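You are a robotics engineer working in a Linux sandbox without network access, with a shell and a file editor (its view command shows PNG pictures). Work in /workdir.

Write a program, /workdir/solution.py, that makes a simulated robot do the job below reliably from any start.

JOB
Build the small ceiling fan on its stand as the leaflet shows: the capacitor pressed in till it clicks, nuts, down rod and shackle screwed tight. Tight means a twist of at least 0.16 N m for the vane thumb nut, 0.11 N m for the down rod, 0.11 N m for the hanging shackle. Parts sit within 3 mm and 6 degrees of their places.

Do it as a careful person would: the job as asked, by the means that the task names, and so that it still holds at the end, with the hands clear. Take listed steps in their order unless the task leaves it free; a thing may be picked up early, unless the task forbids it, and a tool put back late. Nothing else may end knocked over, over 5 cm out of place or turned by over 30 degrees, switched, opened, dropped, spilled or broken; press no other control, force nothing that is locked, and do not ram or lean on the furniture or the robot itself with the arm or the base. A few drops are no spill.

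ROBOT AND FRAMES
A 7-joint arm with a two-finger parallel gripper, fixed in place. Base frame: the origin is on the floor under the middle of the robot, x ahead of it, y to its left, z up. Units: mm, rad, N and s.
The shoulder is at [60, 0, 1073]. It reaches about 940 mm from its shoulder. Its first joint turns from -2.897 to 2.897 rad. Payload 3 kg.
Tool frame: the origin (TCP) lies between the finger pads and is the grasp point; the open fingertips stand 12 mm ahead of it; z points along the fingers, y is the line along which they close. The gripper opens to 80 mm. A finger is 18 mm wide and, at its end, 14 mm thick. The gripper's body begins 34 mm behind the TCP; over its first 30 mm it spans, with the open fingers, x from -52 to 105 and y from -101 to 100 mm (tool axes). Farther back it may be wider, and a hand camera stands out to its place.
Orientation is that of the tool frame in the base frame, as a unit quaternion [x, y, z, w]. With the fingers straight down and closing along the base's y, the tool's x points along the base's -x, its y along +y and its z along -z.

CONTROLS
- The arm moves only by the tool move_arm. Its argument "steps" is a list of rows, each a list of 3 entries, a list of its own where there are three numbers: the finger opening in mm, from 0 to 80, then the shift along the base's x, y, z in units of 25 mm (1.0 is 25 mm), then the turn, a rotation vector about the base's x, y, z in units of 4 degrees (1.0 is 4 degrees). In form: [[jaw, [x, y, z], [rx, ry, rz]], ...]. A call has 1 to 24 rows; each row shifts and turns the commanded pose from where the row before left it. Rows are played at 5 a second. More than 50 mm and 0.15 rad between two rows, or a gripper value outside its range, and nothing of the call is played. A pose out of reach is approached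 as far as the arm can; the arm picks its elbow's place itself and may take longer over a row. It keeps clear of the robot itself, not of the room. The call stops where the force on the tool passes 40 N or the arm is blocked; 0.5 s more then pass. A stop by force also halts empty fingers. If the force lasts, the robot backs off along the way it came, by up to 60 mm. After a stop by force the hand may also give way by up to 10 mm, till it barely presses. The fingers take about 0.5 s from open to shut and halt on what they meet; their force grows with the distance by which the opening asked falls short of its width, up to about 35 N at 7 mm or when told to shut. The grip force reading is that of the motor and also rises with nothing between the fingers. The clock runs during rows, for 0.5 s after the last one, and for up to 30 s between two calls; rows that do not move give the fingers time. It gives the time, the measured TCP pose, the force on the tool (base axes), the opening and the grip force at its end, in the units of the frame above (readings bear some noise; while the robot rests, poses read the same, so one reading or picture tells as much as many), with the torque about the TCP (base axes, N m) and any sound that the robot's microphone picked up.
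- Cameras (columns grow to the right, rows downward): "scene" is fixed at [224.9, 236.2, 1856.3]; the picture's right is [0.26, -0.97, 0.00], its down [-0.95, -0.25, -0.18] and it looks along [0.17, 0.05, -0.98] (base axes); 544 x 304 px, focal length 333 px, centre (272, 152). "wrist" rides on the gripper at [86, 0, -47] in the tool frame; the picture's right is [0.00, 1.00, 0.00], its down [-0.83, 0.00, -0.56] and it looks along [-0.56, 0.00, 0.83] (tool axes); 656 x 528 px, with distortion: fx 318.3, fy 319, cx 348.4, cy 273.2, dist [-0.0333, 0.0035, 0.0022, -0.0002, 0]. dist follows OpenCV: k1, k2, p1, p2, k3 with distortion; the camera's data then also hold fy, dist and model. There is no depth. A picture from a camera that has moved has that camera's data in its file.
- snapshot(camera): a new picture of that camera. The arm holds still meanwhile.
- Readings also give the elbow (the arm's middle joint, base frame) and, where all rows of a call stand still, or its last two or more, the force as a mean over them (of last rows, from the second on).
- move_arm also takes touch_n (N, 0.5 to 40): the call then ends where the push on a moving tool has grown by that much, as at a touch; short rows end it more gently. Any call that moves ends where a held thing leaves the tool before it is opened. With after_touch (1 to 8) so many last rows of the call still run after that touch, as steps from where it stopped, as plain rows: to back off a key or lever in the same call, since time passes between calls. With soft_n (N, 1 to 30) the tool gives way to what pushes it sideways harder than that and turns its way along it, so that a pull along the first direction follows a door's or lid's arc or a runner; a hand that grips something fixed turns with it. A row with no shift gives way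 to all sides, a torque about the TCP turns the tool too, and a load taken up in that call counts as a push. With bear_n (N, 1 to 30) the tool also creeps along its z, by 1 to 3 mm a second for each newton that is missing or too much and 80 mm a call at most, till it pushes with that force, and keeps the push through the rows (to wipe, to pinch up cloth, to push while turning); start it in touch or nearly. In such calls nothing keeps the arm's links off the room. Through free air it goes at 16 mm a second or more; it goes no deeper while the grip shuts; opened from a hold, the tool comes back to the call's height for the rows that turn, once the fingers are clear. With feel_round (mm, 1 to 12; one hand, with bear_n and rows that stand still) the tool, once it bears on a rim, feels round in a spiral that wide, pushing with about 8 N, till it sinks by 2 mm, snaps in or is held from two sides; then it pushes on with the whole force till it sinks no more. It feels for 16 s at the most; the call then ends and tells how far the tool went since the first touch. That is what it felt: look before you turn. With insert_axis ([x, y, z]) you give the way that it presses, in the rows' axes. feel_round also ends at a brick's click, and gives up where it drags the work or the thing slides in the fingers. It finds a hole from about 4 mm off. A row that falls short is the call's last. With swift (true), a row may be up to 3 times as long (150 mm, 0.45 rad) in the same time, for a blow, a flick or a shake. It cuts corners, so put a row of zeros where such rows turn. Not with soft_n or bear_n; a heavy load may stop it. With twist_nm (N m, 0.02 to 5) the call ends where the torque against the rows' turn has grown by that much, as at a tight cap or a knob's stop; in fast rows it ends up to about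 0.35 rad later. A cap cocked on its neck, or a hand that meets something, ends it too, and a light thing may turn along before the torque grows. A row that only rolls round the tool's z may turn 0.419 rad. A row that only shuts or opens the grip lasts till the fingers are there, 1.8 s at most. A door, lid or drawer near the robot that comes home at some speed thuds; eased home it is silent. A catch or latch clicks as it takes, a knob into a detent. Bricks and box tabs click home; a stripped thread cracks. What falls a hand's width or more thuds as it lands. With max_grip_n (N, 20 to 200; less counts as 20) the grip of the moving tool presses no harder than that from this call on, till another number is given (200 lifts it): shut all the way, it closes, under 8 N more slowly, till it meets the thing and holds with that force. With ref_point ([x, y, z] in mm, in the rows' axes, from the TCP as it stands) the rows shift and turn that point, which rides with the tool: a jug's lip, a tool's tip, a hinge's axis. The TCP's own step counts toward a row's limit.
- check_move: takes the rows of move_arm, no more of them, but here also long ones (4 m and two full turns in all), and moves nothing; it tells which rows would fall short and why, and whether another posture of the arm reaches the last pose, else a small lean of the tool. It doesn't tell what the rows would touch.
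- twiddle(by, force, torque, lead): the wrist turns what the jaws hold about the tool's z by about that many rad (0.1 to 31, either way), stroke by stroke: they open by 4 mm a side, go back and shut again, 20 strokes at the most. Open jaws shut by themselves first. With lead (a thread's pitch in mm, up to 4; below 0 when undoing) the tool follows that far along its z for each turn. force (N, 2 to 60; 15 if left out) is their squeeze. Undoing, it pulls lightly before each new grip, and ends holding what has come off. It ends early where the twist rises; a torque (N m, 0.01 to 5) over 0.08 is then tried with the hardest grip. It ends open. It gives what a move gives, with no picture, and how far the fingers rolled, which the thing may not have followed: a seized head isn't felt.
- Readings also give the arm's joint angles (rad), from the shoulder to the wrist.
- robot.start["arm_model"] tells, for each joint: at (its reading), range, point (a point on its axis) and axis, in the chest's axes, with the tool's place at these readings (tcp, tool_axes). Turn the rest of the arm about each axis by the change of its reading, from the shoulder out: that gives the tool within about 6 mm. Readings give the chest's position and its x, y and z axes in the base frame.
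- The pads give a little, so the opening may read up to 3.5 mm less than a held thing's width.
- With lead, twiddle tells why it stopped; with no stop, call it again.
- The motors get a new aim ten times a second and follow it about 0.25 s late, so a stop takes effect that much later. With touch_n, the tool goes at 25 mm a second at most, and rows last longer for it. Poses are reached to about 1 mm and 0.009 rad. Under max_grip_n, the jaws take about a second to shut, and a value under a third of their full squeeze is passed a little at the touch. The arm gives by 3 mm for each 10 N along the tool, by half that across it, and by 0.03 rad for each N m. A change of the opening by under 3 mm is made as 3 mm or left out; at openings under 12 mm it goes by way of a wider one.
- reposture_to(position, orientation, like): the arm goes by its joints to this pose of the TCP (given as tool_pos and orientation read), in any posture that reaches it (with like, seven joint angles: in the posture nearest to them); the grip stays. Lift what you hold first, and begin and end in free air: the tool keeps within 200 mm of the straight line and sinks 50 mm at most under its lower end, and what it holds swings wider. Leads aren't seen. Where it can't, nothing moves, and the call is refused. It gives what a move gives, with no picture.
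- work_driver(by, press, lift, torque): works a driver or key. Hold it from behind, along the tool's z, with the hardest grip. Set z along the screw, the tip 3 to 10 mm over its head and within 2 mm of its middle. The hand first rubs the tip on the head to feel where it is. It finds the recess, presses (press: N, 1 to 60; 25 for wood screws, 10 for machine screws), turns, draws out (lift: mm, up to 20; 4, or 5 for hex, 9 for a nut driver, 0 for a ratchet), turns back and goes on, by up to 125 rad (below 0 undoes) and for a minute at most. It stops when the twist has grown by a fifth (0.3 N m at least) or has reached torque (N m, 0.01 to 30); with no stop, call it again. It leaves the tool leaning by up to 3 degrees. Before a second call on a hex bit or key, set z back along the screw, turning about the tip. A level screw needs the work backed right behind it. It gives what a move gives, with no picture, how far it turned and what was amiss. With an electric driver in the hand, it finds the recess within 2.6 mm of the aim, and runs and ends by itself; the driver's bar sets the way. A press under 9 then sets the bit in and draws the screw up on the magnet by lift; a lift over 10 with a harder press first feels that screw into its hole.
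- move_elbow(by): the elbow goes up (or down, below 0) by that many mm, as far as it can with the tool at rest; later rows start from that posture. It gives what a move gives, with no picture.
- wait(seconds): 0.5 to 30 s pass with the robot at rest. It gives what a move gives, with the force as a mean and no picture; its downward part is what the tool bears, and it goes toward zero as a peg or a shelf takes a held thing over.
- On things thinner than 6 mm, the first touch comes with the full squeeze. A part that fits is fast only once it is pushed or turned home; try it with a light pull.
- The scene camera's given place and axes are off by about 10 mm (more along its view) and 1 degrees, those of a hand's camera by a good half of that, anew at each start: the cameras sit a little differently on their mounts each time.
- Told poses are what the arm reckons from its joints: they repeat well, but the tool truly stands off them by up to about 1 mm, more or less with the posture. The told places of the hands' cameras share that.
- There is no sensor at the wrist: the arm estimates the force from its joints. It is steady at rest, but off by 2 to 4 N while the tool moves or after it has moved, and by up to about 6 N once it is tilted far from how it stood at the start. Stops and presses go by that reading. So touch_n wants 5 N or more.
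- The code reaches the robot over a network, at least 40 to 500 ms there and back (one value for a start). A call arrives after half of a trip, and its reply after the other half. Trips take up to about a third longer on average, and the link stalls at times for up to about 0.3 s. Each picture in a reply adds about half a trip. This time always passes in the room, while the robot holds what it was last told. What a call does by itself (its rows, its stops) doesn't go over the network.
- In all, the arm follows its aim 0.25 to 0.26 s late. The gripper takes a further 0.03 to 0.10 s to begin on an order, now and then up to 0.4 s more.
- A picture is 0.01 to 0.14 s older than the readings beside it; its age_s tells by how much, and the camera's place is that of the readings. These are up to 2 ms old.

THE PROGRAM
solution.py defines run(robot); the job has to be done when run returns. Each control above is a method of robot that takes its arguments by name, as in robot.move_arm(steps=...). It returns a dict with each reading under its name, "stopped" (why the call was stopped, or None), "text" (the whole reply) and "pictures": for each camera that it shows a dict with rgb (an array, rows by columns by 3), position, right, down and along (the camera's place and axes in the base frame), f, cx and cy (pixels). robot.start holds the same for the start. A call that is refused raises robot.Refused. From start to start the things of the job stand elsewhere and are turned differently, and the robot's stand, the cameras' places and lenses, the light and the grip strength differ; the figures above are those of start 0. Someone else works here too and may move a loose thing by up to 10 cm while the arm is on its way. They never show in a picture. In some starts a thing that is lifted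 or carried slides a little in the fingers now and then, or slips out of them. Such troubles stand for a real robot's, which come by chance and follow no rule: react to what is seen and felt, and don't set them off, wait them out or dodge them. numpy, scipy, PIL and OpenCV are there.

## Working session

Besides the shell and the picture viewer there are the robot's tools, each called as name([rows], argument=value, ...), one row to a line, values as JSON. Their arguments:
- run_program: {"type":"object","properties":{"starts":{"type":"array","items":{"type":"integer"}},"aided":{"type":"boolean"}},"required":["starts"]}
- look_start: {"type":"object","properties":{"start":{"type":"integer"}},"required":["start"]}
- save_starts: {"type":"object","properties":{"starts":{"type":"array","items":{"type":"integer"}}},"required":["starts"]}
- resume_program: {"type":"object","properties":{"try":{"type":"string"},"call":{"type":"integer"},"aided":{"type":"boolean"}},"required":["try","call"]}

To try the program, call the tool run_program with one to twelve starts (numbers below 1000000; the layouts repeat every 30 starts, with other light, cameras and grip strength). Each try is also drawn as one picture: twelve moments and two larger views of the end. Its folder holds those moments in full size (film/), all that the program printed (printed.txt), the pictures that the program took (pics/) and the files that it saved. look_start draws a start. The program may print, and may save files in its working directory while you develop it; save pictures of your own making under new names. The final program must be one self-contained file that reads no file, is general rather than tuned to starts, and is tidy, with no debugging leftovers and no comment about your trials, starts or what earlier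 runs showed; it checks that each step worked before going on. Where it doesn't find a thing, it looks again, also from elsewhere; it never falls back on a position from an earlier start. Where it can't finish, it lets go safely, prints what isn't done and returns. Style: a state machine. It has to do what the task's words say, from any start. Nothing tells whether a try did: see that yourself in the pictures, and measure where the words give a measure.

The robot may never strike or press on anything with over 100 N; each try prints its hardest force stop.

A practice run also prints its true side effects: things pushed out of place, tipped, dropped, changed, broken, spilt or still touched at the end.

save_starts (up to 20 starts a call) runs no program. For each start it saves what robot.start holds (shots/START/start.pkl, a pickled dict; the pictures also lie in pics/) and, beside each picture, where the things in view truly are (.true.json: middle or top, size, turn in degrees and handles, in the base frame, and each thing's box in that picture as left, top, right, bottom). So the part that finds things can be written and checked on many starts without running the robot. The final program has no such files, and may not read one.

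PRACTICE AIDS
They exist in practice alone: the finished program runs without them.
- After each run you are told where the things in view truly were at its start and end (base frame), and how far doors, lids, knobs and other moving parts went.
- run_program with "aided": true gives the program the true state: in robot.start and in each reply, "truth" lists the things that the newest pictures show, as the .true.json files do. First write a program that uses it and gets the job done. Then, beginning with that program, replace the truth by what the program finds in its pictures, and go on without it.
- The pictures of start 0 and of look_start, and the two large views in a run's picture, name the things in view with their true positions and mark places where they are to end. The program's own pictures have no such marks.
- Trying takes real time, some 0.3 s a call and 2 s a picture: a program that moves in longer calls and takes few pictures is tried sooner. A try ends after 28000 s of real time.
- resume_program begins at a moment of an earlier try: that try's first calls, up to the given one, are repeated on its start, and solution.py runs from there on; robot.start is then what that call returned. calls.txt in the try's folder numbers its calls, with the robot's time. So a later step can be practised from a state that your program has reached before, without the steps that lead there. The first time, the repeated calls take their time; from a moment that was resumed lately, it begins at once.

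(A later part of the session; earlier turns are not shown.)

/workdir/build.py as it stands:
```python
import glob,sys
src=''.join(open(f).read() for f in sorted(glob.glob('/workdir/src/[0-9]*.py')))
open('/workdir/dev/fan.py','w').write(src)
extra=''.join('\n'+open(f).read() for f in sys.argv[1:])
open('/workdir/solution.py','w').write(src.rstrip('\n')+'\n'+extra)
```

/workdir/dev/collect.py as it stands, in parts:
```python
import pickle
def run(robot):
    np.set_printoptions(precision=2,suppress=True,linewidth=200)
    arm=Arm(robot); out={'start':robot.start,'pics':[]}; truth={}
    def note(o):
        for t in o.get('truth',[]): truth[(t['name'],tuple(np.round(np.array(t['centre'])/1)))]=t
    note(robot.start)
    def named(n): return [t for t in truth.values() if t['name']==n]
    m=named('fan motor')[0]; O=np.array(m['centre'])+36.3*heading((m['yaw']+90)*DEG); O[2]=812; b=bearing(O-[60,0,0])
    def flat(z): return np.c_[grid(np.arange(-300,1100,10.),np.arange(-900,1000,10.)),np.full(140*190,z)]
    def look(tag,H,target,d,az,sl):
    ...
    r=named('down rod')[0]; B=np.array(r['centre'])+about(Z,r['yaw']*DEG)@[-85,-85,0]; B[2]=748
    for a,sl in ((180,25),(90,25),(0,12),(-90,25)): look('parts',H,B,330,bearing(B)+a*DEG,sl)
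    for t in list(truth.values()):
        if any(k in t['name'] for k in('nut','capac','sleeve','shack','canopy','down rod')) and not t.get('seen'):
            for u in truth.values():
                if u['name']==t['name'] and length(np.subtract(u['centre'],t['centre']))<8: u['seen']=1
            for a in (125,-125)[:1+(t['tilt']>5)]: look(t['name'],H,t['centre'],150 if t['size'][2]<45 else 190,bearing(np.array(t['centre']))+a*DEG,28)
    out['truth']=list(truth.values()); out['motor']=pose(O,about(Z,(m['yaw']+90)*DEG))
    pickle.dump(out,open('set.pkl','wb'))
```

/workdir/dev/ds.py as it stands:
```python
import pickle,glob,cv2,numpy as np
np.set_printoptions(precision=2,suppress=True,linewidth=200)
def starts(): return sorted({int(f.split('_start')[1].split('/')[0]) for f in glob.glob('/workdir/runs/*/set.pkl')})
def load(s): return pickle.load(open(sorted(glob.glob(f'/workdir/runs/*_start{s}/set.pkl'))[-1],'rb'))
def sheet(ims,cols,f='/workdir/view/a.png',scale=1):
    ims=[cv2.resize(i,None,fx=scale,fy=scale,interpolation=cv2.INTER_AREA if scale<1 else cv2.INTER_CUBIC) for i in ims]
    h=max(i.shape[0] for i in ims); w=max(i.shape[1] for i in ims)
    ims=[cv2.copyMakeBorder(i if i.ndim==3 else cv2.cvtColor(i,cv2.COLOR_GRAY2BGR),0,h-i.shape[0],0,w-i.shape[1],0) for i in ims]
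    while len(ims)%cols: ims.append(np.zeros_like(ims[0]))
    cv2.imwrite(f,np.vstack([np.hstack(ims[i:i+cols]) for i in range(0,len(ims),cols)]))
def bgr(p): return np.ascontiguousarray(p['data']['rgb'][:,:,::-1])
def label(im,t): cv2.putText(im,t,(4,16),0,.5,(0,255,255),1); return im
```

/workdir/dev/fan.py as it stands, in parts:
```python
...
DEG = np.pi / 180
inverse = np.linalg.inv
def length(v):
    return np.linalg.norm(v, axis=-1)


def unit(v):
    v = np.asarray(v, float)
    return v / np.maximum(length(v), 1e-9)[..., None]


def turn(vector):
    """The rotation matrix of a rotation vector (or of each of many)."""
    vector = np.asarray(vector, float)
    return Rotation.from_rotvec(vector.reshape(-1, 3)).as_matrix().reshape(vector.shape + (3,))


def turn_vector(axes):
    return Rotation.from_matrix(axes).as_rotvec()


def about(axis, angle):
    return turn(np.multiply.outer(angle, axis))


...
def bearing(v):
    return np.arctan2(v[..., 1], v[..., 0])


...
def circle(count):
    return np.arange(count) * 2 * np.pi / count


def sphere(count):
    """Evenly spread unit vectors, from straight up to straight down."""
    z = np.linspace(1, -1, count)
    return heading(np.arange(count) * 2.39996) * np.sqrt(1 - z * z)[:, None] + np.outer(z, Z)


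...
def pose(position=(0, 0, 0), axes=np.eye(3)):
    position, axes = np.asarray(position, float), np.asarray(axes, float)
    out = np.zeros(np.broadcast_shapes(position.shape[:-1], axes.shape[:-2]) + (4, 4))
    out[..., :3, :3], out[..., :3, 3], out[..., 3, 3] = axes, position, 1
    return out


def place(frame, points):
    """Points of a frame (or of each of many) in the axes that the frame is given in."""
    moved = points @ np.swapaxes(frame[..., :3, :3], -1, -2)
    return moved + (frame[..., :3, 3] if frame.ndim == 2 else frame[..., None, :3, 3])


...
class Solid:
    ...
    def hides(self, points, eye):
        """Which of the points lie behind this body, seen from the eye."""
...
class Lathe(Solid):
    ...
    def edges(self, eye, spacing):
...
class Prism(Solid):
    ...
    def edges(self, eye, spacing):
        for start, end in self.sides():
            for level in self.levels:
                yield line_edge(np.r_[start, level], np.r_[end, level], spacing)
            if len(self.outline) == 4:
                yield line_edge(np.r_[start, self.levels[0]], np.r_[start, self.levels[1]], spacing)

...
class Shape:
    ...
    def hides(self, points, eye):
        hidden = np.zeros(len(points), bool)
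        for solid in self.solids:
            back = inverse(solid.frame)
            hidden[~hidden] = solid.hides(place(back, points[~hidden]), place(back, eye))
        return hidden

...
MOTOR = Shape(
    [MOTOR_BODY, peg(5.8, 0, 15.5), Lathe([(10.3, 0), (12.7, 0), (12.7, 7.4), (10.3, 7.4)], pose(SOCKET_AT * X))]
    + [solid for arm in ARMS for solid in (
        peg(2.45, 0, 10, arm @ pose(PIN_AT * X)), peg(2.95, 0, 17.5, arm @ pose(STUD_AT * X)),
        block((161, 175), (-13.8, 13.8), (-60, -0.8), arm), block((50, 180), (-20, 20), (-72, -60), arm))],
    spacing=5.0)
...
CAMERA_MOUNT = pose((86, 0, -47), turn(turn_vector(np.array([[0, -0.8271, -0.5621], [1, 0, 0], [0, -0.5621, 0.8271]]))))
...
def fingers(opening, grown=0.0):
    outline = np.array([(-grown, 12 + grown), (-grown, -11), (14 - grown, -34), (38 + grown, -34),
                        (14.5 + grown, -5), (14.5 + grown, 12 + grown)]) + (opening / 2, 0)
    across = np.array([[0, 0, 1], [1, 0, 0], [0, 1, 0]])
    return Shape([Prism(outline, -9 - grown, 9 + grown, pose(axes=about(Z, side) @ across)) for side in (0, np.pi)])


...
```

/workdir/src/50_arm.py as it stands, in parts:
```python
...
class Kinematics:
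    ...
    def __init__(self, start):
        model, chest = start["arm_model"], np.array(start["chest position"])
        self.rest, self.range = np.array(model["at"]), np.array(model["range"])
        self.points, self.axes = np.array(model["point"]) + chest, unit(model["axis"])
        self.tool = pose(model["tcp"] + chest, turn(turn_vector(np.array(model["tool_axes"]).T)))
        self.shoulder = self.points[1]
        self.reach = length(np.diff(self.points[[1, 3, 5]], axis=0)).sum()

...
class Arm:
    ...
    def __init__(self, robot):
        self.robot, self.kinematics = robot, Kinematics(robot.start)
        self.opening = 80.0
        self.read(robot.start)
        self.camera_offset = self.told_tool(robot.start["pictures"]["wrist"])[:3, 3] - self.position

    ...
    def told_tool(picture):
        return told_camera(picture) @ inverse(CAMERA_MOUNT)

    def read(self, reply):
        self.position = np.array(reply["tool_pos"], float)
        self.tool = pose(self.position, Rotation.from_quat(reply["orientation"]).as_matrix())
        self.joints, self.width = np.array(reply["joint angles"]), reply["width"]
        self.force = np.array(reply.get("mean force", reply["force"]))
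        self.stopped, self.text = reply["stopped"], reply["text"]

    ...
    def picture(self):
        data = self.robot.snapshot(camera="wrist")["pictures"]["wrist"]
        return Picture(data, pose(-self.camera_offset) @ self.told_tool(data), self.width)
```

View /workdir/view/a.png

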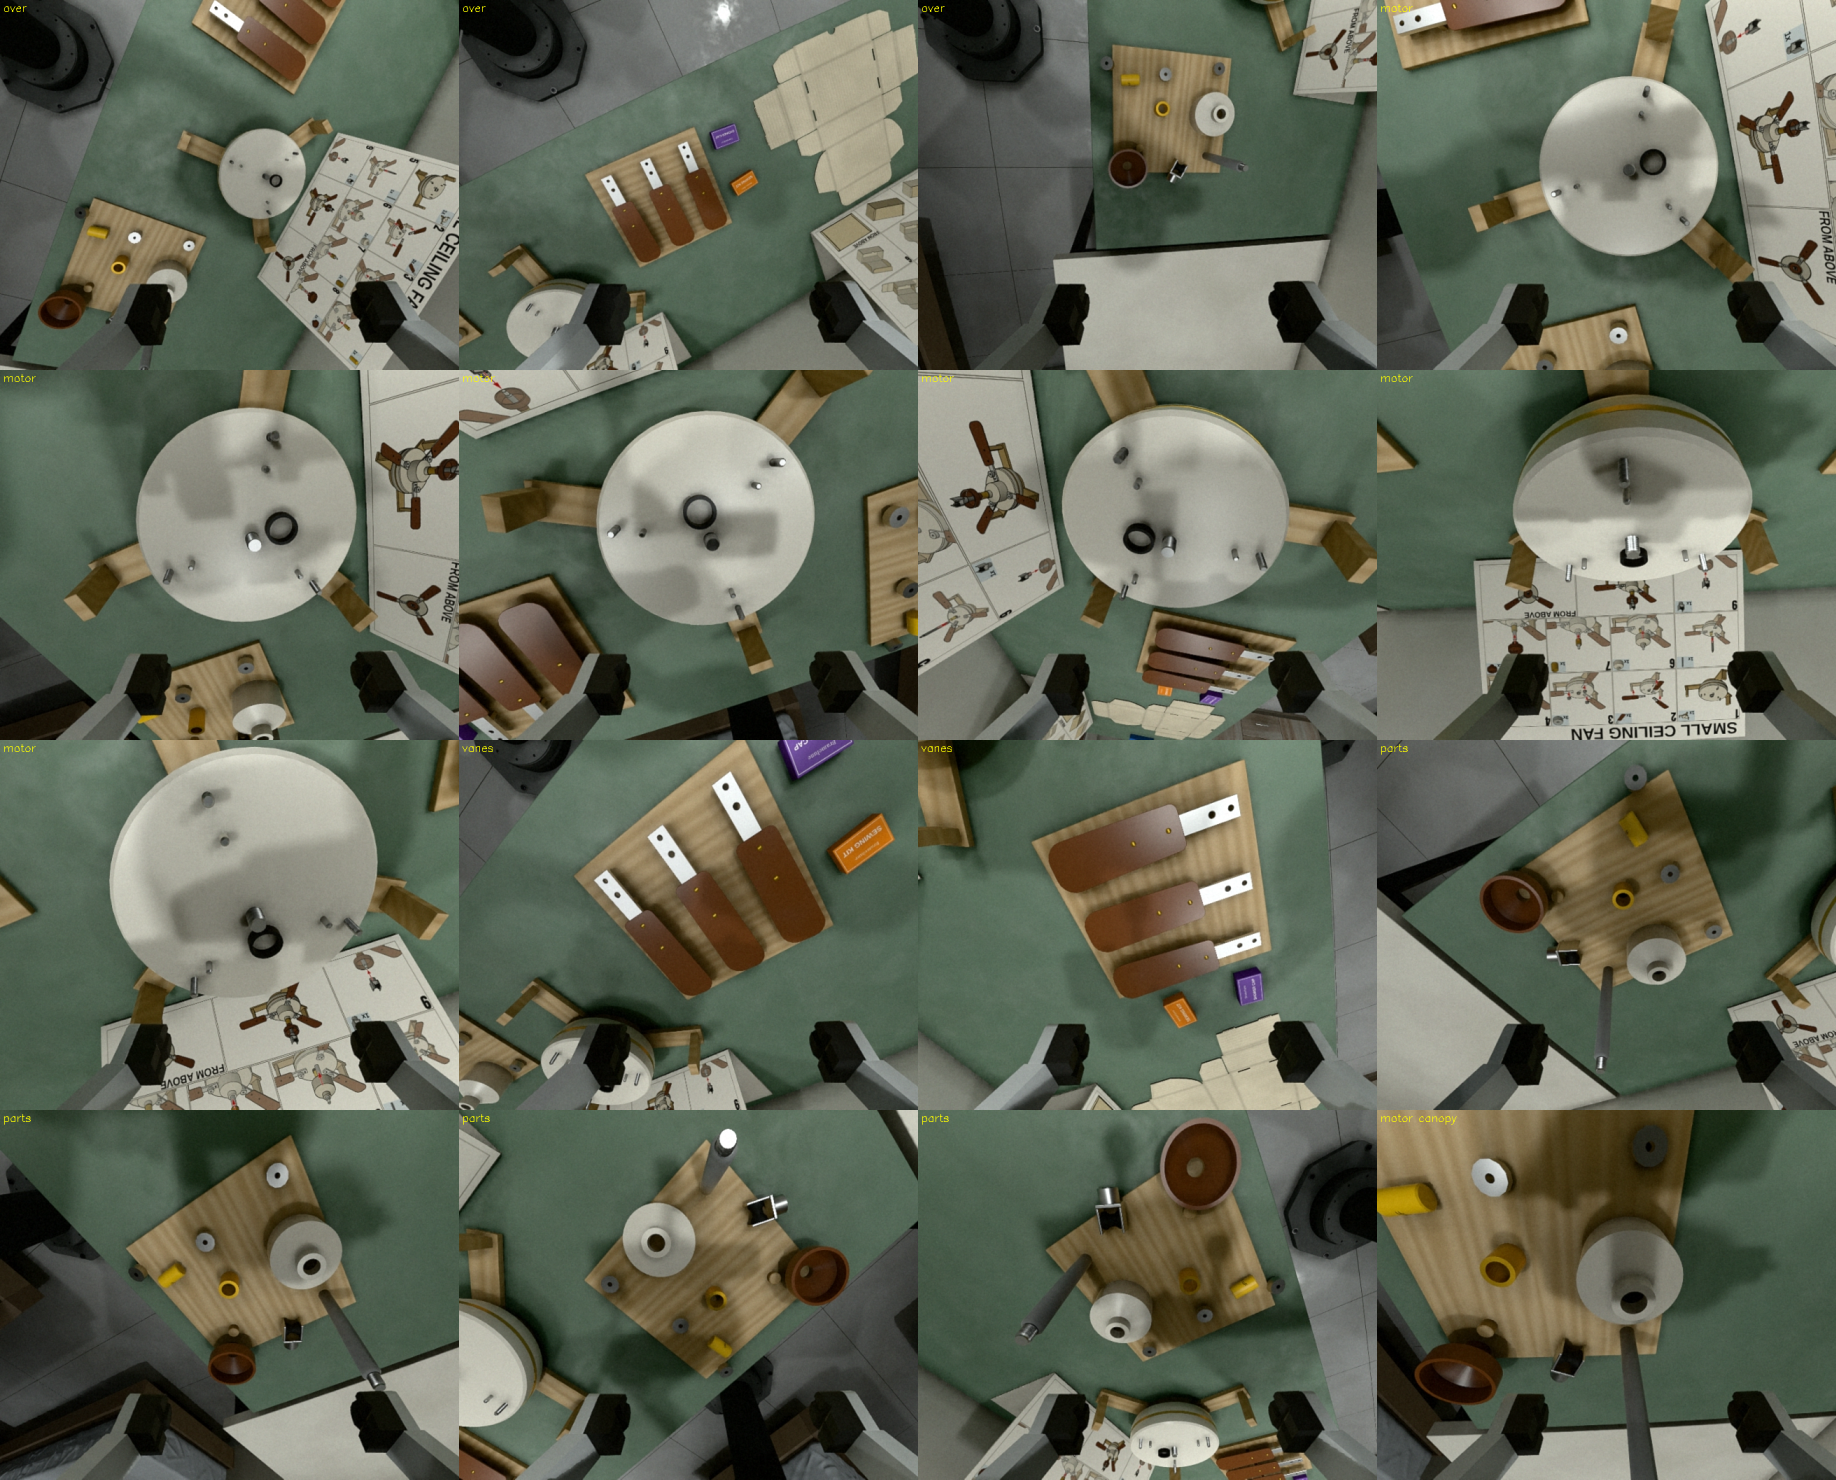

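```bash
cd /workdir; sed -i 's/^import pickle$/import pickle,sys/; s/^    np.set_printoptions/    sys.stdout=open("log.txt","w"); np.set_printoptions/; s/^    pickle.dump(out/    sys.stdout.flush(); pickle.dump(out/' dev/collect.py; python build.py dev/collect.py
```

```text
(no output)
```

run_program(starts=[0,1,2,4,5,6,7,8,9,10], aided=true)

```text
start 0: the program ran to its end; ended at 137 s after 60 calls; force stops 0; side effects: none; picture: runs/013_start0/film.png
truly, at the start (base frame, mm): fan motor middle [448.0, 420.0, 785.0], turned -45.0 degrees; fan vane middle [110.0, 645.0, 766.0], turned 45.0 degrees; fan vane middle [170.0, 585.0, 766.0], turned 45.0 degrees; fan vane middle [230.0, 524.0, 766.0], turned 45.0 degrees; motor canopy middle [688.0, 211.0, 782.0], turned -137.0 degrees; rod sleeve middle [453.0, 109.0, 763.0], turned -55.0 degrees; ceiling canopy middle [583.0, -10.0, 772.0], turned 120.0 degrees; vane thumb nut middle [622.0, 105.0, 755.0], turned 60.0 degrees; vane thumb nut middle [508.0, 176.0, 755.0], turned -45.0 degrees; vane thumb nut middle [631.0, 289.0, 751.0], turned -168.0 degrees; capacitor middle [486.0, 80.0, 758.0], turned 50.0 degrees; down rod middle [724.0, 130.0, 832.0], turned -45.0 degrees; hanging shackle middle [756.0, 95.0, 759.0], turned -23.0 degrees
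truly, at the end (base frame, mm): fan motor middle [448.0, 420.0, 785.0], turned -45.0 degrees; fan vane middle [110.0, 645.0, 766.0], turned 45.0 degrees; fan vane middle [170.0, 585.0, 766.0], turned 45.0 degrees; fan vane middle [230.0, 524.0, 766.0], turned 45.0 degrees; motor canopy middle [688.0, 211.0, 782.0], turned -137.0 degrees; rod sleeve middle [453.0, 109.0, 763.0], turned -55.0 degrees; ceiling canopy middle [583.0, -10.0, 772.0], turned 120.0 degrees; vane thumb nut middle [622.0, 105.0, 755.0], turned 60.0 degrees; vane thumb nut middle [508.0, 176.0, 755.0], turned -45.0 degrees; vane thumb nut middle [631.0, 289.0, 751.0], turned -168.0 degrees; capacitor middle [486.0, 80.0, 758.0], turned 50.0 degrees; down rod middle [724.0, 130.0, 832.0], turned -45.0 degrees; hanging shackle middle [756.0, 95.0, 759.0], turned -23.0 degrees; parts board middle [604.0, 130.0, 750.0], turned -45.0 degrees

start 1: the program ran to its end; ended at 141 s after 58 calls; force stops 0; side effects: none; picture: runs/013_start1/film.png
truly, at the start (base frame, mm): fan motor middle [442.0, 416.0, 785.0], turned -43.0 degrees; fan vane middle [81.0, 629.0, 766.0], turned 49.0 degrees; fan vane middle [145.0, 573.0, 766.0], turned 49.0 degrees; fan vane middle [209.0, 517.0, 766.0], turned 49.0 degrees; motor canopy middle [668.0, 239.0, 782.0], turned -7.0 degrees; rod sleeve middle [576.0, 120.0, 763.0], turned -96.0 degrees; ceiling canopy middle [547.0, 21.0, 772.0], turned -44.0 degrees; vane thumb nut middle [497.0, 127.0, 755.0], turned 36.0 degrees; vane thumb nut middle [530.0, 161.0, 755.0], turned 37.0 degrees; vane thumb nut middle [571.0, 202.0, 755.0], turned -179.0 degrees; capacitor middle [412.0, 163.0, 750.0], turned 148.0 degrees; down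 rod middle [724.0, 130.0, 832.0], turned -45.0 degrees; hanging shackle middle [660.0, 103.0, 761.0], turned -29.0 degrees; parts board middle [143.0, 571.0, 750.0], turned -41.0 degrees; shower cap pack middle [10.0, 696.0, 749.0], turned -51.0 degrees; sewing kit middle [95.0, 781.0, 748.0], turned -40.0 degrees
truly, at the end (base frame, mm): fan motor middle [442.0, 416.0, 785.0], turned -43.0 degrees; fan vane middle [81.0, 629.0, 766.0], turned 49.0 degrees; fan vane middle [145.0, 573.0, 766.0], turned 49.0 degrees; fan vane middle [209.0, 517.0, 766.0], turned 49.0 degrees; motor canopy middle [668.0, 239.0, 782.0], turned -7.0 degrees; rod sleeve middle [576.0, 120.0, 763.0], turned -96.0 degrees; ceiling canopy middle [547.0, 21.0, 772.0], turned -44.0 degrees; vane thumb nut middle [497.0, 127.0, 755.0], turned 36.0 degrees; vane thumb nut middle [530.0, 161.0, 755.0], turned 37.0 degrees; vane thumb nut middle [571.0, 202.0, 755.0], turned -179.0 degrees; capacitor middle [412.0, 163.0, 750.0], turned 148.0 degrees; down rod middle [724.0, 130.0, 832.0], turned -45.0 degrees; hanging shackle middle [660.0, 103.0, 761.0], turned -29.0 degrees; parts board middle [604.0, 130.0, 750.0], turned -45.0 degrees
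truly, parts that move: cream welcome box right inner wall turns from 90 (shut) to 0 (open) degrees: 0 at the start, 0 to 0 on the way, 0 at the end; cream welcome box right wall top turns from 90 (shut) to 0 (open) degrees: 0 at the start, 0 to 0 on the way, 0 at the end

start 2: the program ran to its end; ended at 141 s after 57 calls; force stops 0; side effects: none; picture: runs/013_start2/film.png
truly, at the start (base frame, mm): fan motor middle [568.0, 391.0, 785.0], turned 35.0 degrees; fan vane middle [212.0, 628.0, 766.0], turned 47.0 degrees; fan vane middle [274.0, 569.0, 766.0], turned 47.0 degrees; fan vane middle [335.0, 511.0, 766.0], turned 47.0 degrees; motor canopy middle [763.0, 148.0, 782.0], turned -156.0 degrees; rod sleeve middle [612.0, 67.0, 759.0], turned 58.0 degrees; ceiling canopy middle [709.0, 11.0, 772.0], turned -140.0 degrees; vane thumb nut middle [812.0, 236.0, 755.0], turned 148.0 degrees; vane thumb nut middle [673.0, 180.0, 755.0], turned -135.0 degrees; vane thumb nut middle [750.0, 262.0, 755.0], turned -7.0 degrees; capacitor middle [801.0, -2.0, 756.0], turned -47.0 degrees; down rod middle [866.0, 130.0, 832.0], turned -45.0 degrees; hanging shackle middle [823.0, 81.0, 773.0], turned -45.0 degrees; parts board middle [745.0, 130.0, 750.0], turned -45.0 degrees
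truly, at the end (base frame, mm): fan motor middle [568.0, 391.0, 785.0], turned 35.0 degrees; fan vane middle [212.0, 628.0, 766.0], turned 47.0 degrees; fan vane middle [274.0, 569.0, 766.0], turned 47.0 degrees; fan vane middle [335.0, 511.0, 766.0], turned 47.0 degrees; motor canopy middle [763.0, 148.0, 782.0], turned -156.0 degrees; rod sleeve middle [612.0, 67.0, 759.0], turned 58.0 degrees; ceiling canopy middle [709.0, 11.0, 772.0], turned -140.0 degrees; vane thumb nut middle [812.0, 236.0, 755.0], turned 148.0 degrees; vane thumb nut middle [673.0, 180.0, 755.0], turned -135.0 degrees; vane thumb nut middle [750.0, 262.0, 755.0], turned -7.0 degrees; capacitor middle [801.0, -2.0, 756.0], turned -47.0 degrees; down rod middle [866.0, 130.0, 832.0], turned -45.0 degrees; hanging shackle middle [823.0, 81.0, 773.0], turned -45.0 degrees; parts board middle [745.0, 130.0, 750.0], turned -45.0 degrees

start 4: the program ran to its end; ended at 144 s after 63 calls; force stops 0; side effects: none; picture: runs/013_start4/film.png
truly, at the start (base frame, mm): fan motor middle [542.0, 442.0, 785.0], turned -43.0 degrees; fan vane middle [155.0, 628.0, 766.0], turned 45.0 degrees; fan vane middle [215.0, 568.0, 766.0], turned 45.0 degrees; fan vane middle [276.0, 508.0, 766.0], turned 45.0 degrees; motor canopy middle [717.0, 212.0, 782.0], turned -134.0 degrees; rod sleeve middle [651.0, 164.0, 763.0], turned 124.0 degrees; ceiling canopy middle [714.0, -51.0, 767.0], turned -17.0 degrees; vane thumb nut middle [564.0, 103.0, 755.0], turned -66.0 degrees; vane thumb nut middle [766.0, 74.0, 755.0], turned 63.0 degrees; vane thumb nut middle [682.0, 283.0, 755.0], turned 67.0 degrees; capacitor middle [680.0, 127.0, 758.0], turned -47.0 degrees; down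 rod middle [795.0, 130.0, 832.0], turned -45.0 degrees; hanging shackle middle [601.0, 45.0, 761.0], turned -97.0 degrees; parts board middle [213.0, 566.0, 750.0], turned -45.0 degrees
truly, at the end (base frame, mm): fan motor middle [542.0, 442.0, 785.0], turned -43.0 degrees; fan vane middle [155.0, 628.0, 766.0], turned 45.0 degrees; fan vane middle [215.0, 568.0, 766.0], turned 45.0 degrees; fan vane middle [276.0, 508.0, 766.0], turned 45.0 degrees; motor canopy middle [717.0, 212.0, 782.0], turned -134.0 degrees; rod sleeve middle [651.0, 164.0, 763.0], turned 124.0 degrees; ceiling canopy middle [714.0, -51.0, 767.0], turned -17.0 degrees; vane thumb nut middle [564.0, 103.0, 755.0], turned -66.0 degrees; vane thumb nut middle [766.0, 74.0, 755.0], turned 63.0 degrees; vane thumb nut middle [682.0, 283.0, 755.0], turned 67.0 degrees; capacitor middle [680.0, 127.0, 758.0], turned -47.0 degrees; down rod middle [795.0, 130.0, 832.0], turned -45.0 degrees; hanging shackle middle [601.0, 45.0, 761.0], turned -97.0 degrees; parts board middle [675.0, 130.0, 750.0], turned -45.0 degrees

start 5: the program ran to its end; ended at 153 s after 65 calls; force stops 0; side effects: none; picture: runs/013_start5/film.png
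truly, at the start (base frame, mm): fan motor middle [583.0, 488.0, 785.0], turned -45.0 degrees; fan vane middle [244.0, 711.0, 766.0], turned 44.0 degrees; fan vane middle [303.0, 649.0, 766.0], turned 44.0 degrees; fan vane middle [362.0, 588.0, 766.0], turned 44.0 degrees; motor canopy middle [837.0, 308.0, 781.0], turned -1.0 degrees; rod sleeve middle [729.0, 202.0, 763.0], turned -173.0 degrees; ceiling canopy middle [736.0, 58.0, 772.0], turned -87.0 degrees; vane thumb nut middle [679.0, 174.0, 755.0], turned -165.0 degrees; vane thumb nut middle [697.0, 243.0, 755.0], turned 113.0 degrees; vane thumb nut middle [722.0, 283.0, 755.0], turned -54.0 degrees; capacitor middle [826.0, 101.0, 758.0], turned 39.0 degrees; down rod middle [880.0, 169.0, 832.0], turned -54.0 degrees; hanging shackle middle [810.0, 146.0, 761.0], turned -154.0 degrees; parts board middle [301.0, 647.0, 750.0], turned -46.0 degrees
truly, at the end (base frame, mm): fan motor middle [583.0, 488.0, 785.0], turned -45.0 degrees; fan vane middle [244.0, 711.0, 766.0], turned 44.0 degrees; fan vane middle [303.0, 649.0, 766.0], turned 44.0 degrees; fan vane middle [362.0, 588.0, 766.0], turned 44.0 degrees; motor canopy middle [837.0, 308.0, 781.0], turned -1.0 degrees; rod sleeve middle [729.0, 202.0, 763.0], turned -173.0 degrees; ceiling canopy middle [736.0, 58.0, 772.0], turned -87.0 degrees; vane thumb nut middle [679.0, 174.0, 755.0], turned -165.0 degrees; vane thumb nut middle [697.0, 243.0, 755.0], turned 113.0 degrees; vane thumb nut middle [722.0, 283.0, 755.0], turned -54.0 degrees; capacitor middle [826.0, 101.0, 758.0], turned 39.0 degrees; down rod middle [880.0, 169.0, 832.0], turned -54.0 degrees; hanging shackle middle [810.0, 146.0, 761.0], turned -154.0 degrees; parts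 board middle [761.0, 187.0, 750.0], turned -54.0 degrees

start 6: the program ran to its end; ended at 136 s after 61 calls; force stops 0; side effects: none; picture: runs/013_start6/film.png
truly, at the start (base frame, mm): fan motor middle [554.0, 461.0, 785.0], turned -47.0 degrees; fan vane middle [222.0, 701.0, 766.0], turned 48.0 degrees; fan vane middle [286.0, 645.0, 766.0], turned 48.0 degrees; fan vane middle [349.0, 588.0, 766.0], turned 48.0 degrees; motor canopy middle [792.0, 245.0, 782.0], turned -48.0 degrees; rod sleeve middle [682.0, 183.0, 763.0], turned 75.0 degrees; ceiling canopy middle [702.0, 89.0, 772.0], turned -130.0 degrees; vane thumb nut middle [609.0, 197.0, 755.0], turned -48.0 degrees; vane thumb nut middle [731.0, 204.0, 755.0], turned 146.0 degrees; vane thumb nut middle [807.0, 379.0, 747.0], turned 73.0 degrees; capacitor middle [799.0, 77.0, 758.0], turned 105.0 degrees; down rod middle [867.0, 182.0, 832.0], turned -48.0 degrees; hanging shackle middle [786.0, 140.0, 761.0], turned -50.0 degrees; parts board middle [747.0, 187.0, 750.0], turned -48.0 degrees
truly, at the end (base frame, mm): fan motor middle [554.0, 461.0, 785.0], turned -47.0 degrees; fan vane middle [222.0, 701.0, 766.0], turned 48.0 degrees; fan vane middle [286.0, 645.0, 766.0], turned 48.0 degrees; fan vane middle [349.0, 588.0, 766.0], turned 48.0 degrees; motor canopy middle [792.0, 245.0, 782.0], turned -48.0 degrees; rod sleeve middle [682.0, 183.0, 763.0], turned 75.0 degrees; ceiling canopy middle [702.0, 89.0, 772.0], turned -130.0 degrees; vane thumb nut middle [609.0, 197.0, 755.0], turned -48.0 degrees; vane thumb nut middle [731.0, 204.0, 755.0], turned 146.0 degrees; vane thumb nut middle [807.0, 379.0, 747.0], turned 73.0 degrees; capacitor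 middle [799.0, 77.0, 758.0], turned 105.0 degrees; down rod middle [867.0, 182.0, 832.0], turned -48.0 degrees; hanging shackle middle [786.0, 140.0, 761.0], turned -50.0 degrees; parts board middle [747.0, 187.0, 750.0], turned -48.0 degrees

start 7: the program ran to its end; ended at 144 s after 61 calls; force stops 0; side effects: none; picture: runs/013_start7/film.png
truly, at the start (base frame, mm): fan motor middle [507.0, 476.0, 785.0], turned -46.0 degrees; fan vane middle [164.0, 703.0, 766.0], turned 43.0 degrees; fan vane middle [222.0, 641.0, 766.0], turned 43.0 degrees; fan vane middle [280.0, 579.0, 766.0], turned 43.0 degrees; motor canopy middle [718.0, 243.0, 782.0], turned -23.0 degrees; rod sleeve middle [605.0, 200.0, 763.0], turned 119.0 degrees; ceiling canopy middle [650.0, 71.0, 772.0], turned 138.0 degrees; vane thumb nut middle [490.0, 199.0, 749.0], turned -12.0 degrees; vane thumb nut middle [614.0, 132.0, 755.0], turned -135.0 degrees; vane thumb nut middle [678.0, 364.0, 755.0], turned 41.0 degrees; capacitor middle [754.0, 76.0, 750.0], turned -42.0 degrees; down rod middle [795.0, 201.0, 832.0], turned -45.0 degrees; hanging shackle middle [789.0, 149.0, 761.0], turned 13.0 degrees
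truly, at the end (base frame, mm): fan motor middle [507.0, 476.0, 785.0], turned -46.0 degrees; fan vane middle [164.0, 703.0, 766.0], turned 43.0 degrees; fan vane middle [222.0, 641.0, 766.0], turned 43.0 degrees; fan vane middle [280.0, 579.0, 766.0], turned 43.0 degrees; motor canopy middle [718.0, 243.0, 782.0], turned -23.0 degrees; rod sleeve middle [605.0, 200.0, 763.0], turned 119.0 degrees; ceiling canopy middle [650.0, 71.0, 772.0], turned 138.0 degrees; vane thumb nut middle [490.0, 199.0, 749.0], turned -12.0 degrees; vane thumb nut middle [614.0, 132.0, 755.0], turned -135.0 degrees; vane thumb nut middle [678.0, 364.0, 755.0], turned 41.0 degrees; capacitor middle [754.0, 76.0, 750.0], turned -42.0 degrees; down rod middle [795.0, 201.0, 832.0], turned -45.0 degrees; hanging shackle middle [789.0, 149.0, 761.0], turned 13.0 degrees; parts board middle [675.0, 201.0, 750.0], turned -45.0 degrees

start 8: the program ran to its end; ended at 149 s after 64 calls; force stops 0; side effects: none; picture: runs/013_start8/film.png
truly, at the start (base frame, mm): fan motor middle [602.0, 358.0, 785.0], turned -45.0 degrees; fan vane middle [223.0, 551.0, 766.0], turned 52.0 degrees; fan vane middle [289.0, 499.0, 766.0], turned 52.0 degrees; fan vane middle [356.0, 446.0, 766.0], turned 52.0 degrees; motor canopy middle [807.0, 114.0, 782.0], turned -31.0 degrees; rod sleeve middle [627.0, 37.0, 763.0], turned 41.0 degrees; ceiling canopy middle [784.0, -130.0, 767.0], turned 106.0 degrees; vane thumb nut middle [867.0, -8.0, 749.0], turned -34.0 degrees; vane thumb nut middle [727.0, -21.0, 755.0], turned -156.0 degrees; vane thumb nut middle [742.0, 182.0, 755.0], turned 2.0 degrees; capacitor middle [679.0, 20.0, 758.0], turned -22.0 degrees; down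 rod middle [865.0, 59.0, 832.0], turned -45.0 degrees; hanging shackle middle [591.0, 77.0, 761.0], turned 56.0 degrees; parts board middle [288.0, 496.0, 750.0], turned -38.0 degrees
truly, at the end (base frame, mm): fan motor middle [602.0, 358.0, 785.0], turned -45.0 degrees; fan vane middle [223.0, 551.0, 766.0], turned 52.0 degrees; fan vane middle [289.0, 499.0, 766.0], turned 52.0 degrees; fan vane middle [356.0, 446.0, 766.0], turned 52.0 degrees; motor canopy middle [807.0, 114.0, 782.0], turned -31.0 degrees; rod sleeve middle [627.0, 37.0, 763.0], turned 41.0 degrees; ceiling canopy middle [784.0, -130.0, 767.0], turned 106.0 degrees; vane thumb nut middle [867.0, -8.0, 749.0], turned -34.0 degrees; vane thumb nut middle [727.0, -21.0, 755.0], turned -156.0 degrees; vane thumb nut middle [742.0, 182.0, 755.0], turned 2.0 degrees; capacitor middle [679.0, 20.0, 758.0], turned -22.0 degrees; down rod middle [865.0, 59.0, 832.0], turned -45.0 degrees; hanging shackle middle [591.0, 77.0, 761.0], turned 56.0 degrees; parts board middle [745.0, 59.0, 750.0], turned -45.0 degrees
truly, parts that move: cream welcome box right inner wall turns from 90 (shut) to 0 (open) degrees: 0 at the start, 0 to 0 on the way, 0 at the end

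start 9: the program ran to its end; ended at 160 s after 63 calls; force stops 0; side effects: none; picture: runs/013_start9/film.png
truly, at the start (base frame, mm): fan motor middle [560.0, 539.0, 785.0], turned -46.0 degrees; fan vane middle [190.0, 750.0, 766.0], turned 46.0 degrees; fan vane middle [252.0, 691.0, 766.0], turned 46.0 degrees; fan vane middle [313.0, 632.0, 766.0], turned 46.0 degrees; motor canopy middle [771.0, 285.0, 782.0], turned -59.0 degrees; rod sleeve middle [682.0, 205.0, 763.0], turned 136.0 degrees; ceiling canopy middle [724.0, 100.0, 772.0], turned -137.0 degrees; vane thumb nut middle [549.0, 265.0, 749.0], turned 121.0 degrees; vane thumb nut middle [566.0, 201.0, 751.0], turned 156.0 degrees; vane thumb nut middle [692.0, 363.0, 755.0], turned -16.0 degrees; capacitor middle [622.0, 213.0, 758.0], turned 174.0 degrees; down rod middle [834.0, 231.0, 832.0], turned -47.0 degrees; hanging shackle middle [879.0, 209.0, 759.0], turned -147.0 degrees
truly, at the end (base frame, mm): fan motor middle [560.0, 539.0, 785.0], turned -46.0 degrees; fan vane middle [190.0, 750.0, 766.0], turned 46.0 degrees; fan vane middle [252.0, 691.0, 766.0], turned 46.0 degrees; fan vane middle [313.0, 632.0, 766.0], turned 46.0 degrees; motor canopy middle [771.0, 285.0, 782.0], turned -59.0 degrees; rod sleeve middle [682.0, 205.0, 763.0], turned 136.0 degrees; ceiling canopy middle [724.0, 100.0, 772.0], turned -137.0 degrees; vane thumb nut middle [549.0, 265.0, 749.0], turned 121.0 degrees; vane thumb nut middle [566.0, 201.0, 751.0], turned 156.0 degrees; vane thumb nut middle [692.0, 363.0, 755.0], turned -16.0 degrees; capacitor middle [622.0, 213.0, 758.0], turned 174.0 degrees; down rod middle [834.0, 231.0, 832.0], turned -47.0 degrees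; hanging shackle middle [879.0, 209.0, 759.0], turned -147.0 degrees; parts board middle [714.0, 236.0, 750.0], turned -47.0 degrees

start 10: the program ran to its end; ended at 143 s after 61 calls; force stops 0; side effects: none; picture: runs/013_start10/film.png
truly, at the start (base frame, mm): fan motor middle [467.0, 367.0, 785.0], turned -42.0 degrees; fan vane middle [130.0, 608.0, 766.0], turned 48.0 degrees; fan vane middle [194.0, 551.0, 766.0], turned 48.0 degrees; fan vane middle [258.0, 495.0, 766.0], turned 48.0 degrees; motor canopy middle [682.0, 154.0, 782.0], turned -45.0 degrees; rod sleeve middle [812.0, 52.0, 754.0], turned 56.0 degrees; ceiling canopy middle [618.0, -58.0, 772.0], turned 174.0 degrees; vane thumb nut middle [463.0, 82.0, 749.0], turned 146.0 degrees; vane thumb nut middle [612.0, 122.0, 755.0], turned 122.0 degrees; vane thumb nut middle [639.0, 228.0, 755.0], turned -13.0 degrees; capacitor middle [494.0, 18.0, 750.0], turned -4.0 degrees; down rod middle [759.0, 95.0, 832.0], turned -45.0 degrees; hanging shackle middle [610.0, 59.0, 761.0], turned 108.0 degrees
truly, at the end (base frame, mm): fan motor middle [467.0, 367.0, 785.0], turned -42.0 degrees; fan vane middle [130.0, 608.0, 766.0], turned 48.0 degrees; fan vane middle [194.0, 551.0, 766.0], turned 48.0 degrees; fan vane middle [258.0, 495.0, 766.0], turned 48.0 degrees; motor canopy middle [682.0, 154.0, 782.0], turned -45.0 degrees; rod sleeve middle [812.0, 52.0, 754.0], turned 56.0 degrees; ceiling canopy middle [618.0, -58.0, 772.0], turned 174.0 degrees; vane thumb nut middle [463.0, 82.0, 749.0], turned 146.0 degrees; vane thumb nut middle [612.0, 122.0, 755.0], turned 122.0 degrees; vane thumb nut middle [639.0, 228.0, 755.0], turned -13.0 degrees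; capacitor middle [494.0, 18.0, 750.0], turned -4.0 degrees; down rod middle [759.0, 95.0, 832.0], turned -45.0 degrees; hanging shackle middle [610.0, 59.0, 761.0], turned 108.0 degrees; parts board middle [639.0, 95.0, 750.0], turned -45.0 degrees
```

```bash
cd /workdir; cat > src/40_vision.py <<'EOF'
# ------------------------------------------------------------------------------ vision

def told_camera(data):
    return pose(data["position"], turn(turn_vector(np.c_[data["right"], data["down"], data["along"]])))


class Picture:
    """A picture without its lens distortion. A wrist picture knows the tool's pose and opening."""

    BINS = 8

    def __init__(self, data, camera, tool=None, opening=80.0):
        self.lens = np.array([[data["f"], 0, data["cx"]], [0, data.get("fy", data["f"]), data["cy"]], [0, 0, 1]])
        self.size = data["rgb"].shape[1::-1]
        maps = cv2.initUndistortRectifyMap(self.lens, np.array(data.get("dist", [0.0] * 5)), None, self.lens,
                                           self.size, cv2.CV_32FC1)
        self.rgb = cv2.remap(data["rgb"].astype(np.float32), *maps, cv2.INTER_CUBIC).clip(0, 255)
        self.image = cv2.GaussianBlur(np.sqrt(self.rgb + 8), (0, 0), 0.6)
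        self.camera, self.tool, self.responses = camera, tool, {}
        self.screens = [] if tool is None else [(fingers(round(opening), 1.5), tool)]

    @property
    def eye(self):
        return self.camera[:3, 3]

    def homogeneous(self, points):
        return place(inverse(self.camera), points) @ self.lens.T

    def pixels(self, points):
        seen = self.homogeneous(points)
        return seen[..., :2] / np.maximum(seen[..., 2:], 1)

    def shows(self, points, screens=()):
        """Which points lie within the picture and behind neither the fingers nor the screens."""
        pixels = self.pixels(points)
        shown = ((pixels > 3) & (pixels < np.subtract(self.size, 4))).all(1)
        for shape, frame in [*self.screens, *screens]:
            back = inverse(frame)
            shown[shown] = ~shape.hides(place(back, points[shown]), place(back, self.eye))
        return shown

    def sample(self, image, pixels):
        return cv2.remap(image, pixels.astype(np.float32), None, cv2.INTER_LINEAR, borderMode=cv2.BORDER_REPLICATE)

    def edges_across(self, pixels, normals, reach):
        """The offsets and strengths of the edges that cross each normal within `reach` pixels."""
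        offsets = np.arange(-reach - 1, reach + 1.1, 0.5)
        line = pixels[:, None] + offsets[:, None] * normals[:, None]
        sideways = normals[:, None, ::-1] * (1, -1)
        profile = sum(self.sample(self.image, line + side * sideways) for side in (-1.2, 0, 1.2)) / 3
        slope = length(profile[:, 2:] - profile[:, :-2])
        before, middle, after = slope[:, :-2], slope[:, 1:-1], slope[:, 2:]
        peaks = offsets[2:-2] + 0.25 * (before - after) / np.minimum(before - 2 * middle + after, -1e-6)
        strengths = ((middle > before) & (middle >= after)) * edge_strength(middle)
        return np.where(strengths > 0, peaks, 0), strengths

    def response(self, spread):
        """For each direction and pixel, how strong an edge of that direction is within `spread` pixels."""
        if spread not in self.responses:
            du, dv = (cv2.Sobel(self.image, -1, *order, scale=1 / 8) for order in ((1, 0), (0, 1)))
            uu, uv, vv = (cv2.blur(np.sum(a * b, 2), (3, 3)) for a, b in ((du, du), (du, dv), (dv, dv)))
            strength, direction = edge_strength(np.sqrt(uu + vv + 1e-6)), np.arctan2(2 * uv, uu - vv) / 2
            window = cv2.getStructuringElement(cv2.MORPH_ELLIPSE, (2 * spread + 1,) * 2)
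            layers = [strength * np.cos(direction - angle) ** 8 for angle in circle(self.BINS) / 2]
            self.responses[spread] = np.stack([
                0.6 * cv2.dilate(layer, window) + 0.4 * cv2.GaussianBlur(cv2.dilate(layer, None), (0, 0), spread / 2)
                for layer in layers]).astype(np.float32)
        return self.responses[spread]


def edge_strength(slope):
    return np.clip((slope - 0.15) / 0.55, 0, 1)


class Evidence:
    """The picture edges near a shape's own edges, and how a change of pose would move the latter."""

    def __init__(self, shape, frame, pictures, screens, reach):
        parts, middle = [], place(frame, shape.middle)
        for picture in pictures:
            points, pieces = shape.edges(place(inverse(frame), picture.eye))
            points, pieces = place(frame, points), pieces @ frame[:3, :3].T
            shown = picture.shows(points, screens)
            if not shown.any():
                continue
            points, pixels = points[shown], picture.pixels(points[shown])
            along = picture.pixels(points + pieces[shown] / 10) - pixels
            normals = unit(along)[:, ::-1] * (1, -1)
            pull = np.stack([np.sum((picture.pixels(points + axis / 10) - pixels) * normals, 1) * 10
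                             for axis in np.eye(3)], 1)
            axes = picture.camera[:3, :3]
            effect = np.c_[pull, np.cross(points - middle, pull),
                           -pull @ axes, -np.cross(points - picture.eye, pull) @ axes]
            parts.append((effect, length(along) * 10, *picture.edges_across(pixels, normals, reach)))
        nothing = (np.zeros((0, 12)), np.zeros(0), np.zeros((0, 4 * reach + 1)), np.zeros((0, 4 * reach + 1)))
        self.effect, self.spans, self.offsets, self.strengths = map(np.concatenate, zip(nothing, *parts))
        self.reach = reach

    def nearness(self, shifts, width):
        return self.strengths * np.exp(-0.5 * ((self.offsets - shifts[:, None]) / width) ** 2)

    def score(self):
        """The share of the shape's edges that the pictures show in their place."""
        found = self.nearness(np.zeros(len(self.spans)), 1.0).max(1, initial=0)
        return found @ self.spans / (self.spans.sum() + 20)

    def solve(self, stiffness, strain):
        """The change that lays the edges on the picture's, against a spring that is already strained."""
        effect, change = self.effect[:, :len(strain)], np.zeros(len(strain))
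        for width in np.geomspace(self.reach / 2, max(self.reach / 6, 0.6), 10):
            near = self.nearness(effect @ change, width)
            weighted = effect * (self.spans / (near.sum(1) + 0.3))[:, None]
            change = np.linalg.solve(weighted.T @ (effect * near.sum(1)[:, None]) + stiffness,
                                     weighted.T @ np.sum(near * self.offsets, 1) - stiffness @ strain)
        return change


def spring(shifts, turns, axes=np.eye(3)):
    """The stiffness that lets a pose shift and turn by about that much along and about the axes."""
    both = np.kron(np.eye(2), axes)
    return both @ np.diag(1 / np.r_[shifts, turns] ** 2) @ both.T


FREE = spring((5, 5, 5), (0.3, 0.3, 0.3))
STANDING = spring((10, 10, 0.001), (1e-5, 1e-5, 0.3))


def nudged(shape, frame, change):
    middle = place(frame, shape.middle)
    return pose(middle + change[:3], turn(change[3:6])) @ pose(-middle) @ frame


def refine(shape, frame, pictures, stiffness=FREE, screens=(), reaches=(5, 3, 2)):
    """The pose near `frame` that fits the pictures best, and its score."""
    strain = np.zeros(6)
    for reach in reaches:
        change = Evidence(shape, frame, pictures, screens, reach).solve(stiffness, strain)
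        frame, strain = nudged(shape, frame, change), strain + change
    return frame, Evidence(shape, frame, pictures, screens, 2).score()


def calibrate(shape, frame, pictures):
    """Fit a thing's pose and the camera's place on the hand together, and correct the pictures."""
    stiffness, strain = np.zeros((12, 12)), np.zeros(12)
    stiffness[:6, :6], stiffness[6:, 6:] = STANDING, spring((8, 8, 8), (0.02, 0.02, 0.02))
    for reach in (24, 16, 12, 8, 6, 4, 3, 2, 2):
        change = Evidence(shape, frame, pictures, (), reach).solve(stiffness, strain)
        frame, strain = nudged(shape, frame, change), strain + change
        for picture in pictures:
            picture.camera = picture.camera @ pose(change[6:9], turn(change[9:]))
    return frame, Evidence(shape, frame, pictures, (), 2).score()


DIRECTIONS = sphere(200)


@functools.cache
def template(shape, direction):
    """Some edges of a shape as they show from afar, about its middle."""
    points, pieces = shape.edges(shape.middle + DIRECTIONS[direction] * max(300, 3 * shape.radius))
    reach = np.cumsum(length(np.cross(pieces, DIRECTIONS[direction])))
    chosen = np.searchsorted(reach, np.linspace(0.01, 0.99, 56) * reach[-1])
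    return points[chosen] - shape.middle, unit(pieces[chosen])


def search(shape, axes, middles, pictures, spread, count=5):
    """The best few, apart from each other, of the poses with axes[k] and a middle among middles[k]."""
    middles = np.broadcast_to(middles, (len(axes), *middles.shape[-2:]))
    centre = middles.mean((0, 1))
    total, weight = np.zeros(middles.shape[:2]), np.full(middles.shape[:2], 0.3)
    for picture in pictures:
        directions = (unit(picture.eye - centre) @ axes @ DIRECTIONS.T).argmax(1)
        points, pieces = (np.stack(part) @ np.swapaxes(axes, 1, 2)
                          for part in zip(*(template(shape, int(k)) for k in directions)))
        along = picture.pixels(centre + points + pieces) - picture.pixels(centre + points)
        bins = np.round((bearing(along) / np.pi + 0.5) * Picture.BINS).astype(np.int32) % Picture.BINS
        response = picture.response(int(np.clip(round(spread * picture.lens[0, 0] / length(picture.eye - centre)), 1, 8)))
        width, height = picture.size
        offsets = (points @ picture.camera[:3, :3] @ picture.lens.T).astype(np.float32)
        origins = picture.homogeneous(middles).astype(np.float32)
        shown = picture.shows(middles[0])
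        for k in range(len(axes)):
            u, v, depth = (origins[k, :, None, c] + offsets[k, :, c] for c in range(3))
            depth = np.maximum(depth, 1)
            cells = ((v / depth + 0.5).clip(0, height - 1).astype(np.int32) * width
                     + (u / depth + 0.5).clip(0, width - 1).astype(np.int32) + bins[k] * width * height)
            total[k] += response.take(cells).mean(1) * shown
        weight += shown
    scores, best = total / weight, []
    while len(best) < count and scores.max() > 0:
        k, m = np.unravel_index(scores.argmax(), scores.shape)
        best.append(pose(middles[k, m], axes[k]) @ pose(-shape.middle))
        alike = length((axes - axes[k]).reshape(-1, 9)) < 0.6
        scores[alike[:, None] & (length(middles - middles[k, m]) < 4 * spread)] = 0
    return best


EOF
python - <<'EOF'
s=open('/workdir/src/50_arm.py').read()
s=s.replace('''        return Picture(data, pose(-self.camera_offset) @ self.told_tool(data), self.width)''','''        tool = pose(-self.camera_offset) @ self.told_tool(data)
        return Picture(data, tool @ self.mount, tool, self.width)''').replace("        self.opening = 80.0\n","        self.opening, self.mount = 80.0, CAMERA_MOUNT\n")
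open('/workdir/src/50_arm.py','w').write(s)
EOF
python build.py dev/collect.py; cat >> dev/ds.py <<'EOF'
import fan as F
def pics(d,tag,mount=None):
    return [F.Picture(p['data'],p['tool']@(F.CAMERA_MOUNT if mount is None else mount),p['tool'],p['width']) for p in d['pics'] if p['tag']==tag]
def draw(p,things,size=None,S=1,text=''):
    uv=[]
    for sh,M in things:
        P=F.place(M,sh.edges(F.place(F.inverse(M),p.eye))[0]); uv.append(p.pixels(P[p.shows(P)]))
    uv=np.vstack(uv) if uv else np.zeros((0,2))
    im=(255*(p.rgb[:,:,::-1]/255.)**.7).astype('u1'); o=np.zeros(2)
    if size and len(uv):
        m=((uv.min(0)+uv.max(0))/2).astype(int); h=int(np.ptp(uv,axis=0).max()/2*1.1+8)
        im=cv2.copyMakeBorder(im,h,h,h,h,0)[m[1]:m[1]+2*h,m[0]:m[0]+2*h]; o=m-h; S=size/(2*h)
    im=cv2.resize(im,(size,size) if size else None,fx=S,fy=S,interpolation=cv2.INTER_CUBIC)
    for q in (uv-o+.5)*S-.5: cv2.circle(im,tuple((q*16).astype(int).tolist()),16,(255,0,255),-1,cv2.LINE_AA,4)
    return label(im,text)
EOF
cd dev; cat > t1.py <<'EOF'
from ds import *
from fan import *
import time
cal={}; ims=[]
for s in starts():
    d=load(s); P=pics(d,'motor'); t=time.time()
    M,sc=calibrate(MOTOR,d['motor']@pose((4,-3,0),about(Z,.03)),P); mount=inverse(P[0].tool)@P[0].camera; h=inverse(CAMERA_MOUNT)@mount
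    per=[refine(MOTOR,M,[p],STANDING) for p in P]
    Mf,_=refine(MOTOR,M,P)
    print(s,'%.2f %.1fs'%(sc,time.time()-t),(M-d['motor'])[:2,3],'he',h[:3,3],turn_vector(h[:3,:3])/DEG,'per',np.array([length((m-M)[:2,3]) for m,_ in per]),'dz %.2f'%(Mf[2,3]-812))
    cal[s]=(mount,M)
    if s in(0,28): ims+=[draw(p,[(MOTOR,M)]) for p in P[1::2]]
pickle.dump(cal,open('cal.pkl','wb')); sheet(ims,3)
EOF
python t1.py
```

```text
0 0.74 1.8s [-0.05  0.31] he [-2.03 -3.97  4.72] [0.07 0.21 0.43] per [0.39 0.12 0.08 0.09 0.09 0.11] dz 0.10
1 0.78 1.9s [-0.11 -0.99] he [-1.23  0.3  -3.74] [ 0.03 -0.08 -0.2 ] per [0.13 0.14 0.09 0.16 0.3  0.09] dz -0.13
2 0.71 1.8s [-0.48  1.49] he [ 1.08  2.07 12.83] [-0.35  0.47 -0.29] per [0.58 0.46 0.32 0.24 0.43 0.09] dz 0.04
3 0.74 1.8s [ 0.01 -0.43] he [ 2.7   2.11 -6.96] [-0.33  0.54 -0.22] per [0.08 0.18 0.1  0.18 0.23 0.16] dz 0.02
4 0.75 1.8s [-0.43 -0.2 ] he [-0.95  0.14  2.72] [0.03 0.59 0.14] per [0.18 0.03 0.03 0.04 0.2  0.28] dz -0.10
5 0.70 1.8s [-0.8   0.31] he [0.56 1.69 2.02] [ 0.44  0.4  -0.26] per [0.19 0.32 0.11 0.06 0.66 0.14] dz -0.07
6 0.74 1.9s [-0.53  0.34] he [ 2.46 -3.71 -1.29] [-0.74 -0.18  0.49] per [0.17 0.2  0.21 0.05 0.2  0.17] dz -0.05
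7 0.77 1.9s [0.08 0.48] he [-1.59  4.99 -0.85] [-1.15  0.11  0.73] per [0.14 0.06 0.06 0.19 0.04 0.22] dz 0.01
8 0.79 1.9s [0.21 0.3 ] he [7.79 7.57 4.39] [-0.22  0.17  0.48] per [0.1  0.36 0.1  0.19 0.09 0.13] dz -0.01
9 0.80 1.8s [-1.02 -0.46] he [ 1.04 -1.3  -4.05] [-0.22 -0.41 -0.05] per [0.18 0.17 0.12 0.06 0.24 0.03] dz 0.00
10 0.78 1.9s [-0.35  0.17] he [-4.25  2.96  6.5 ] [-0.16  0.32 -0.52] per [0.14 0.22 0.16 0.04 0.04 0.39] dz -0.03
28 0.76 1.9s [-0.38  0.4 ] he [-6.81 -4.12  1.06] [ 0.49 -0.13  0.53] per [0.09 0.09 0.09 0.08 0.21 0.39] dz -0.11
```

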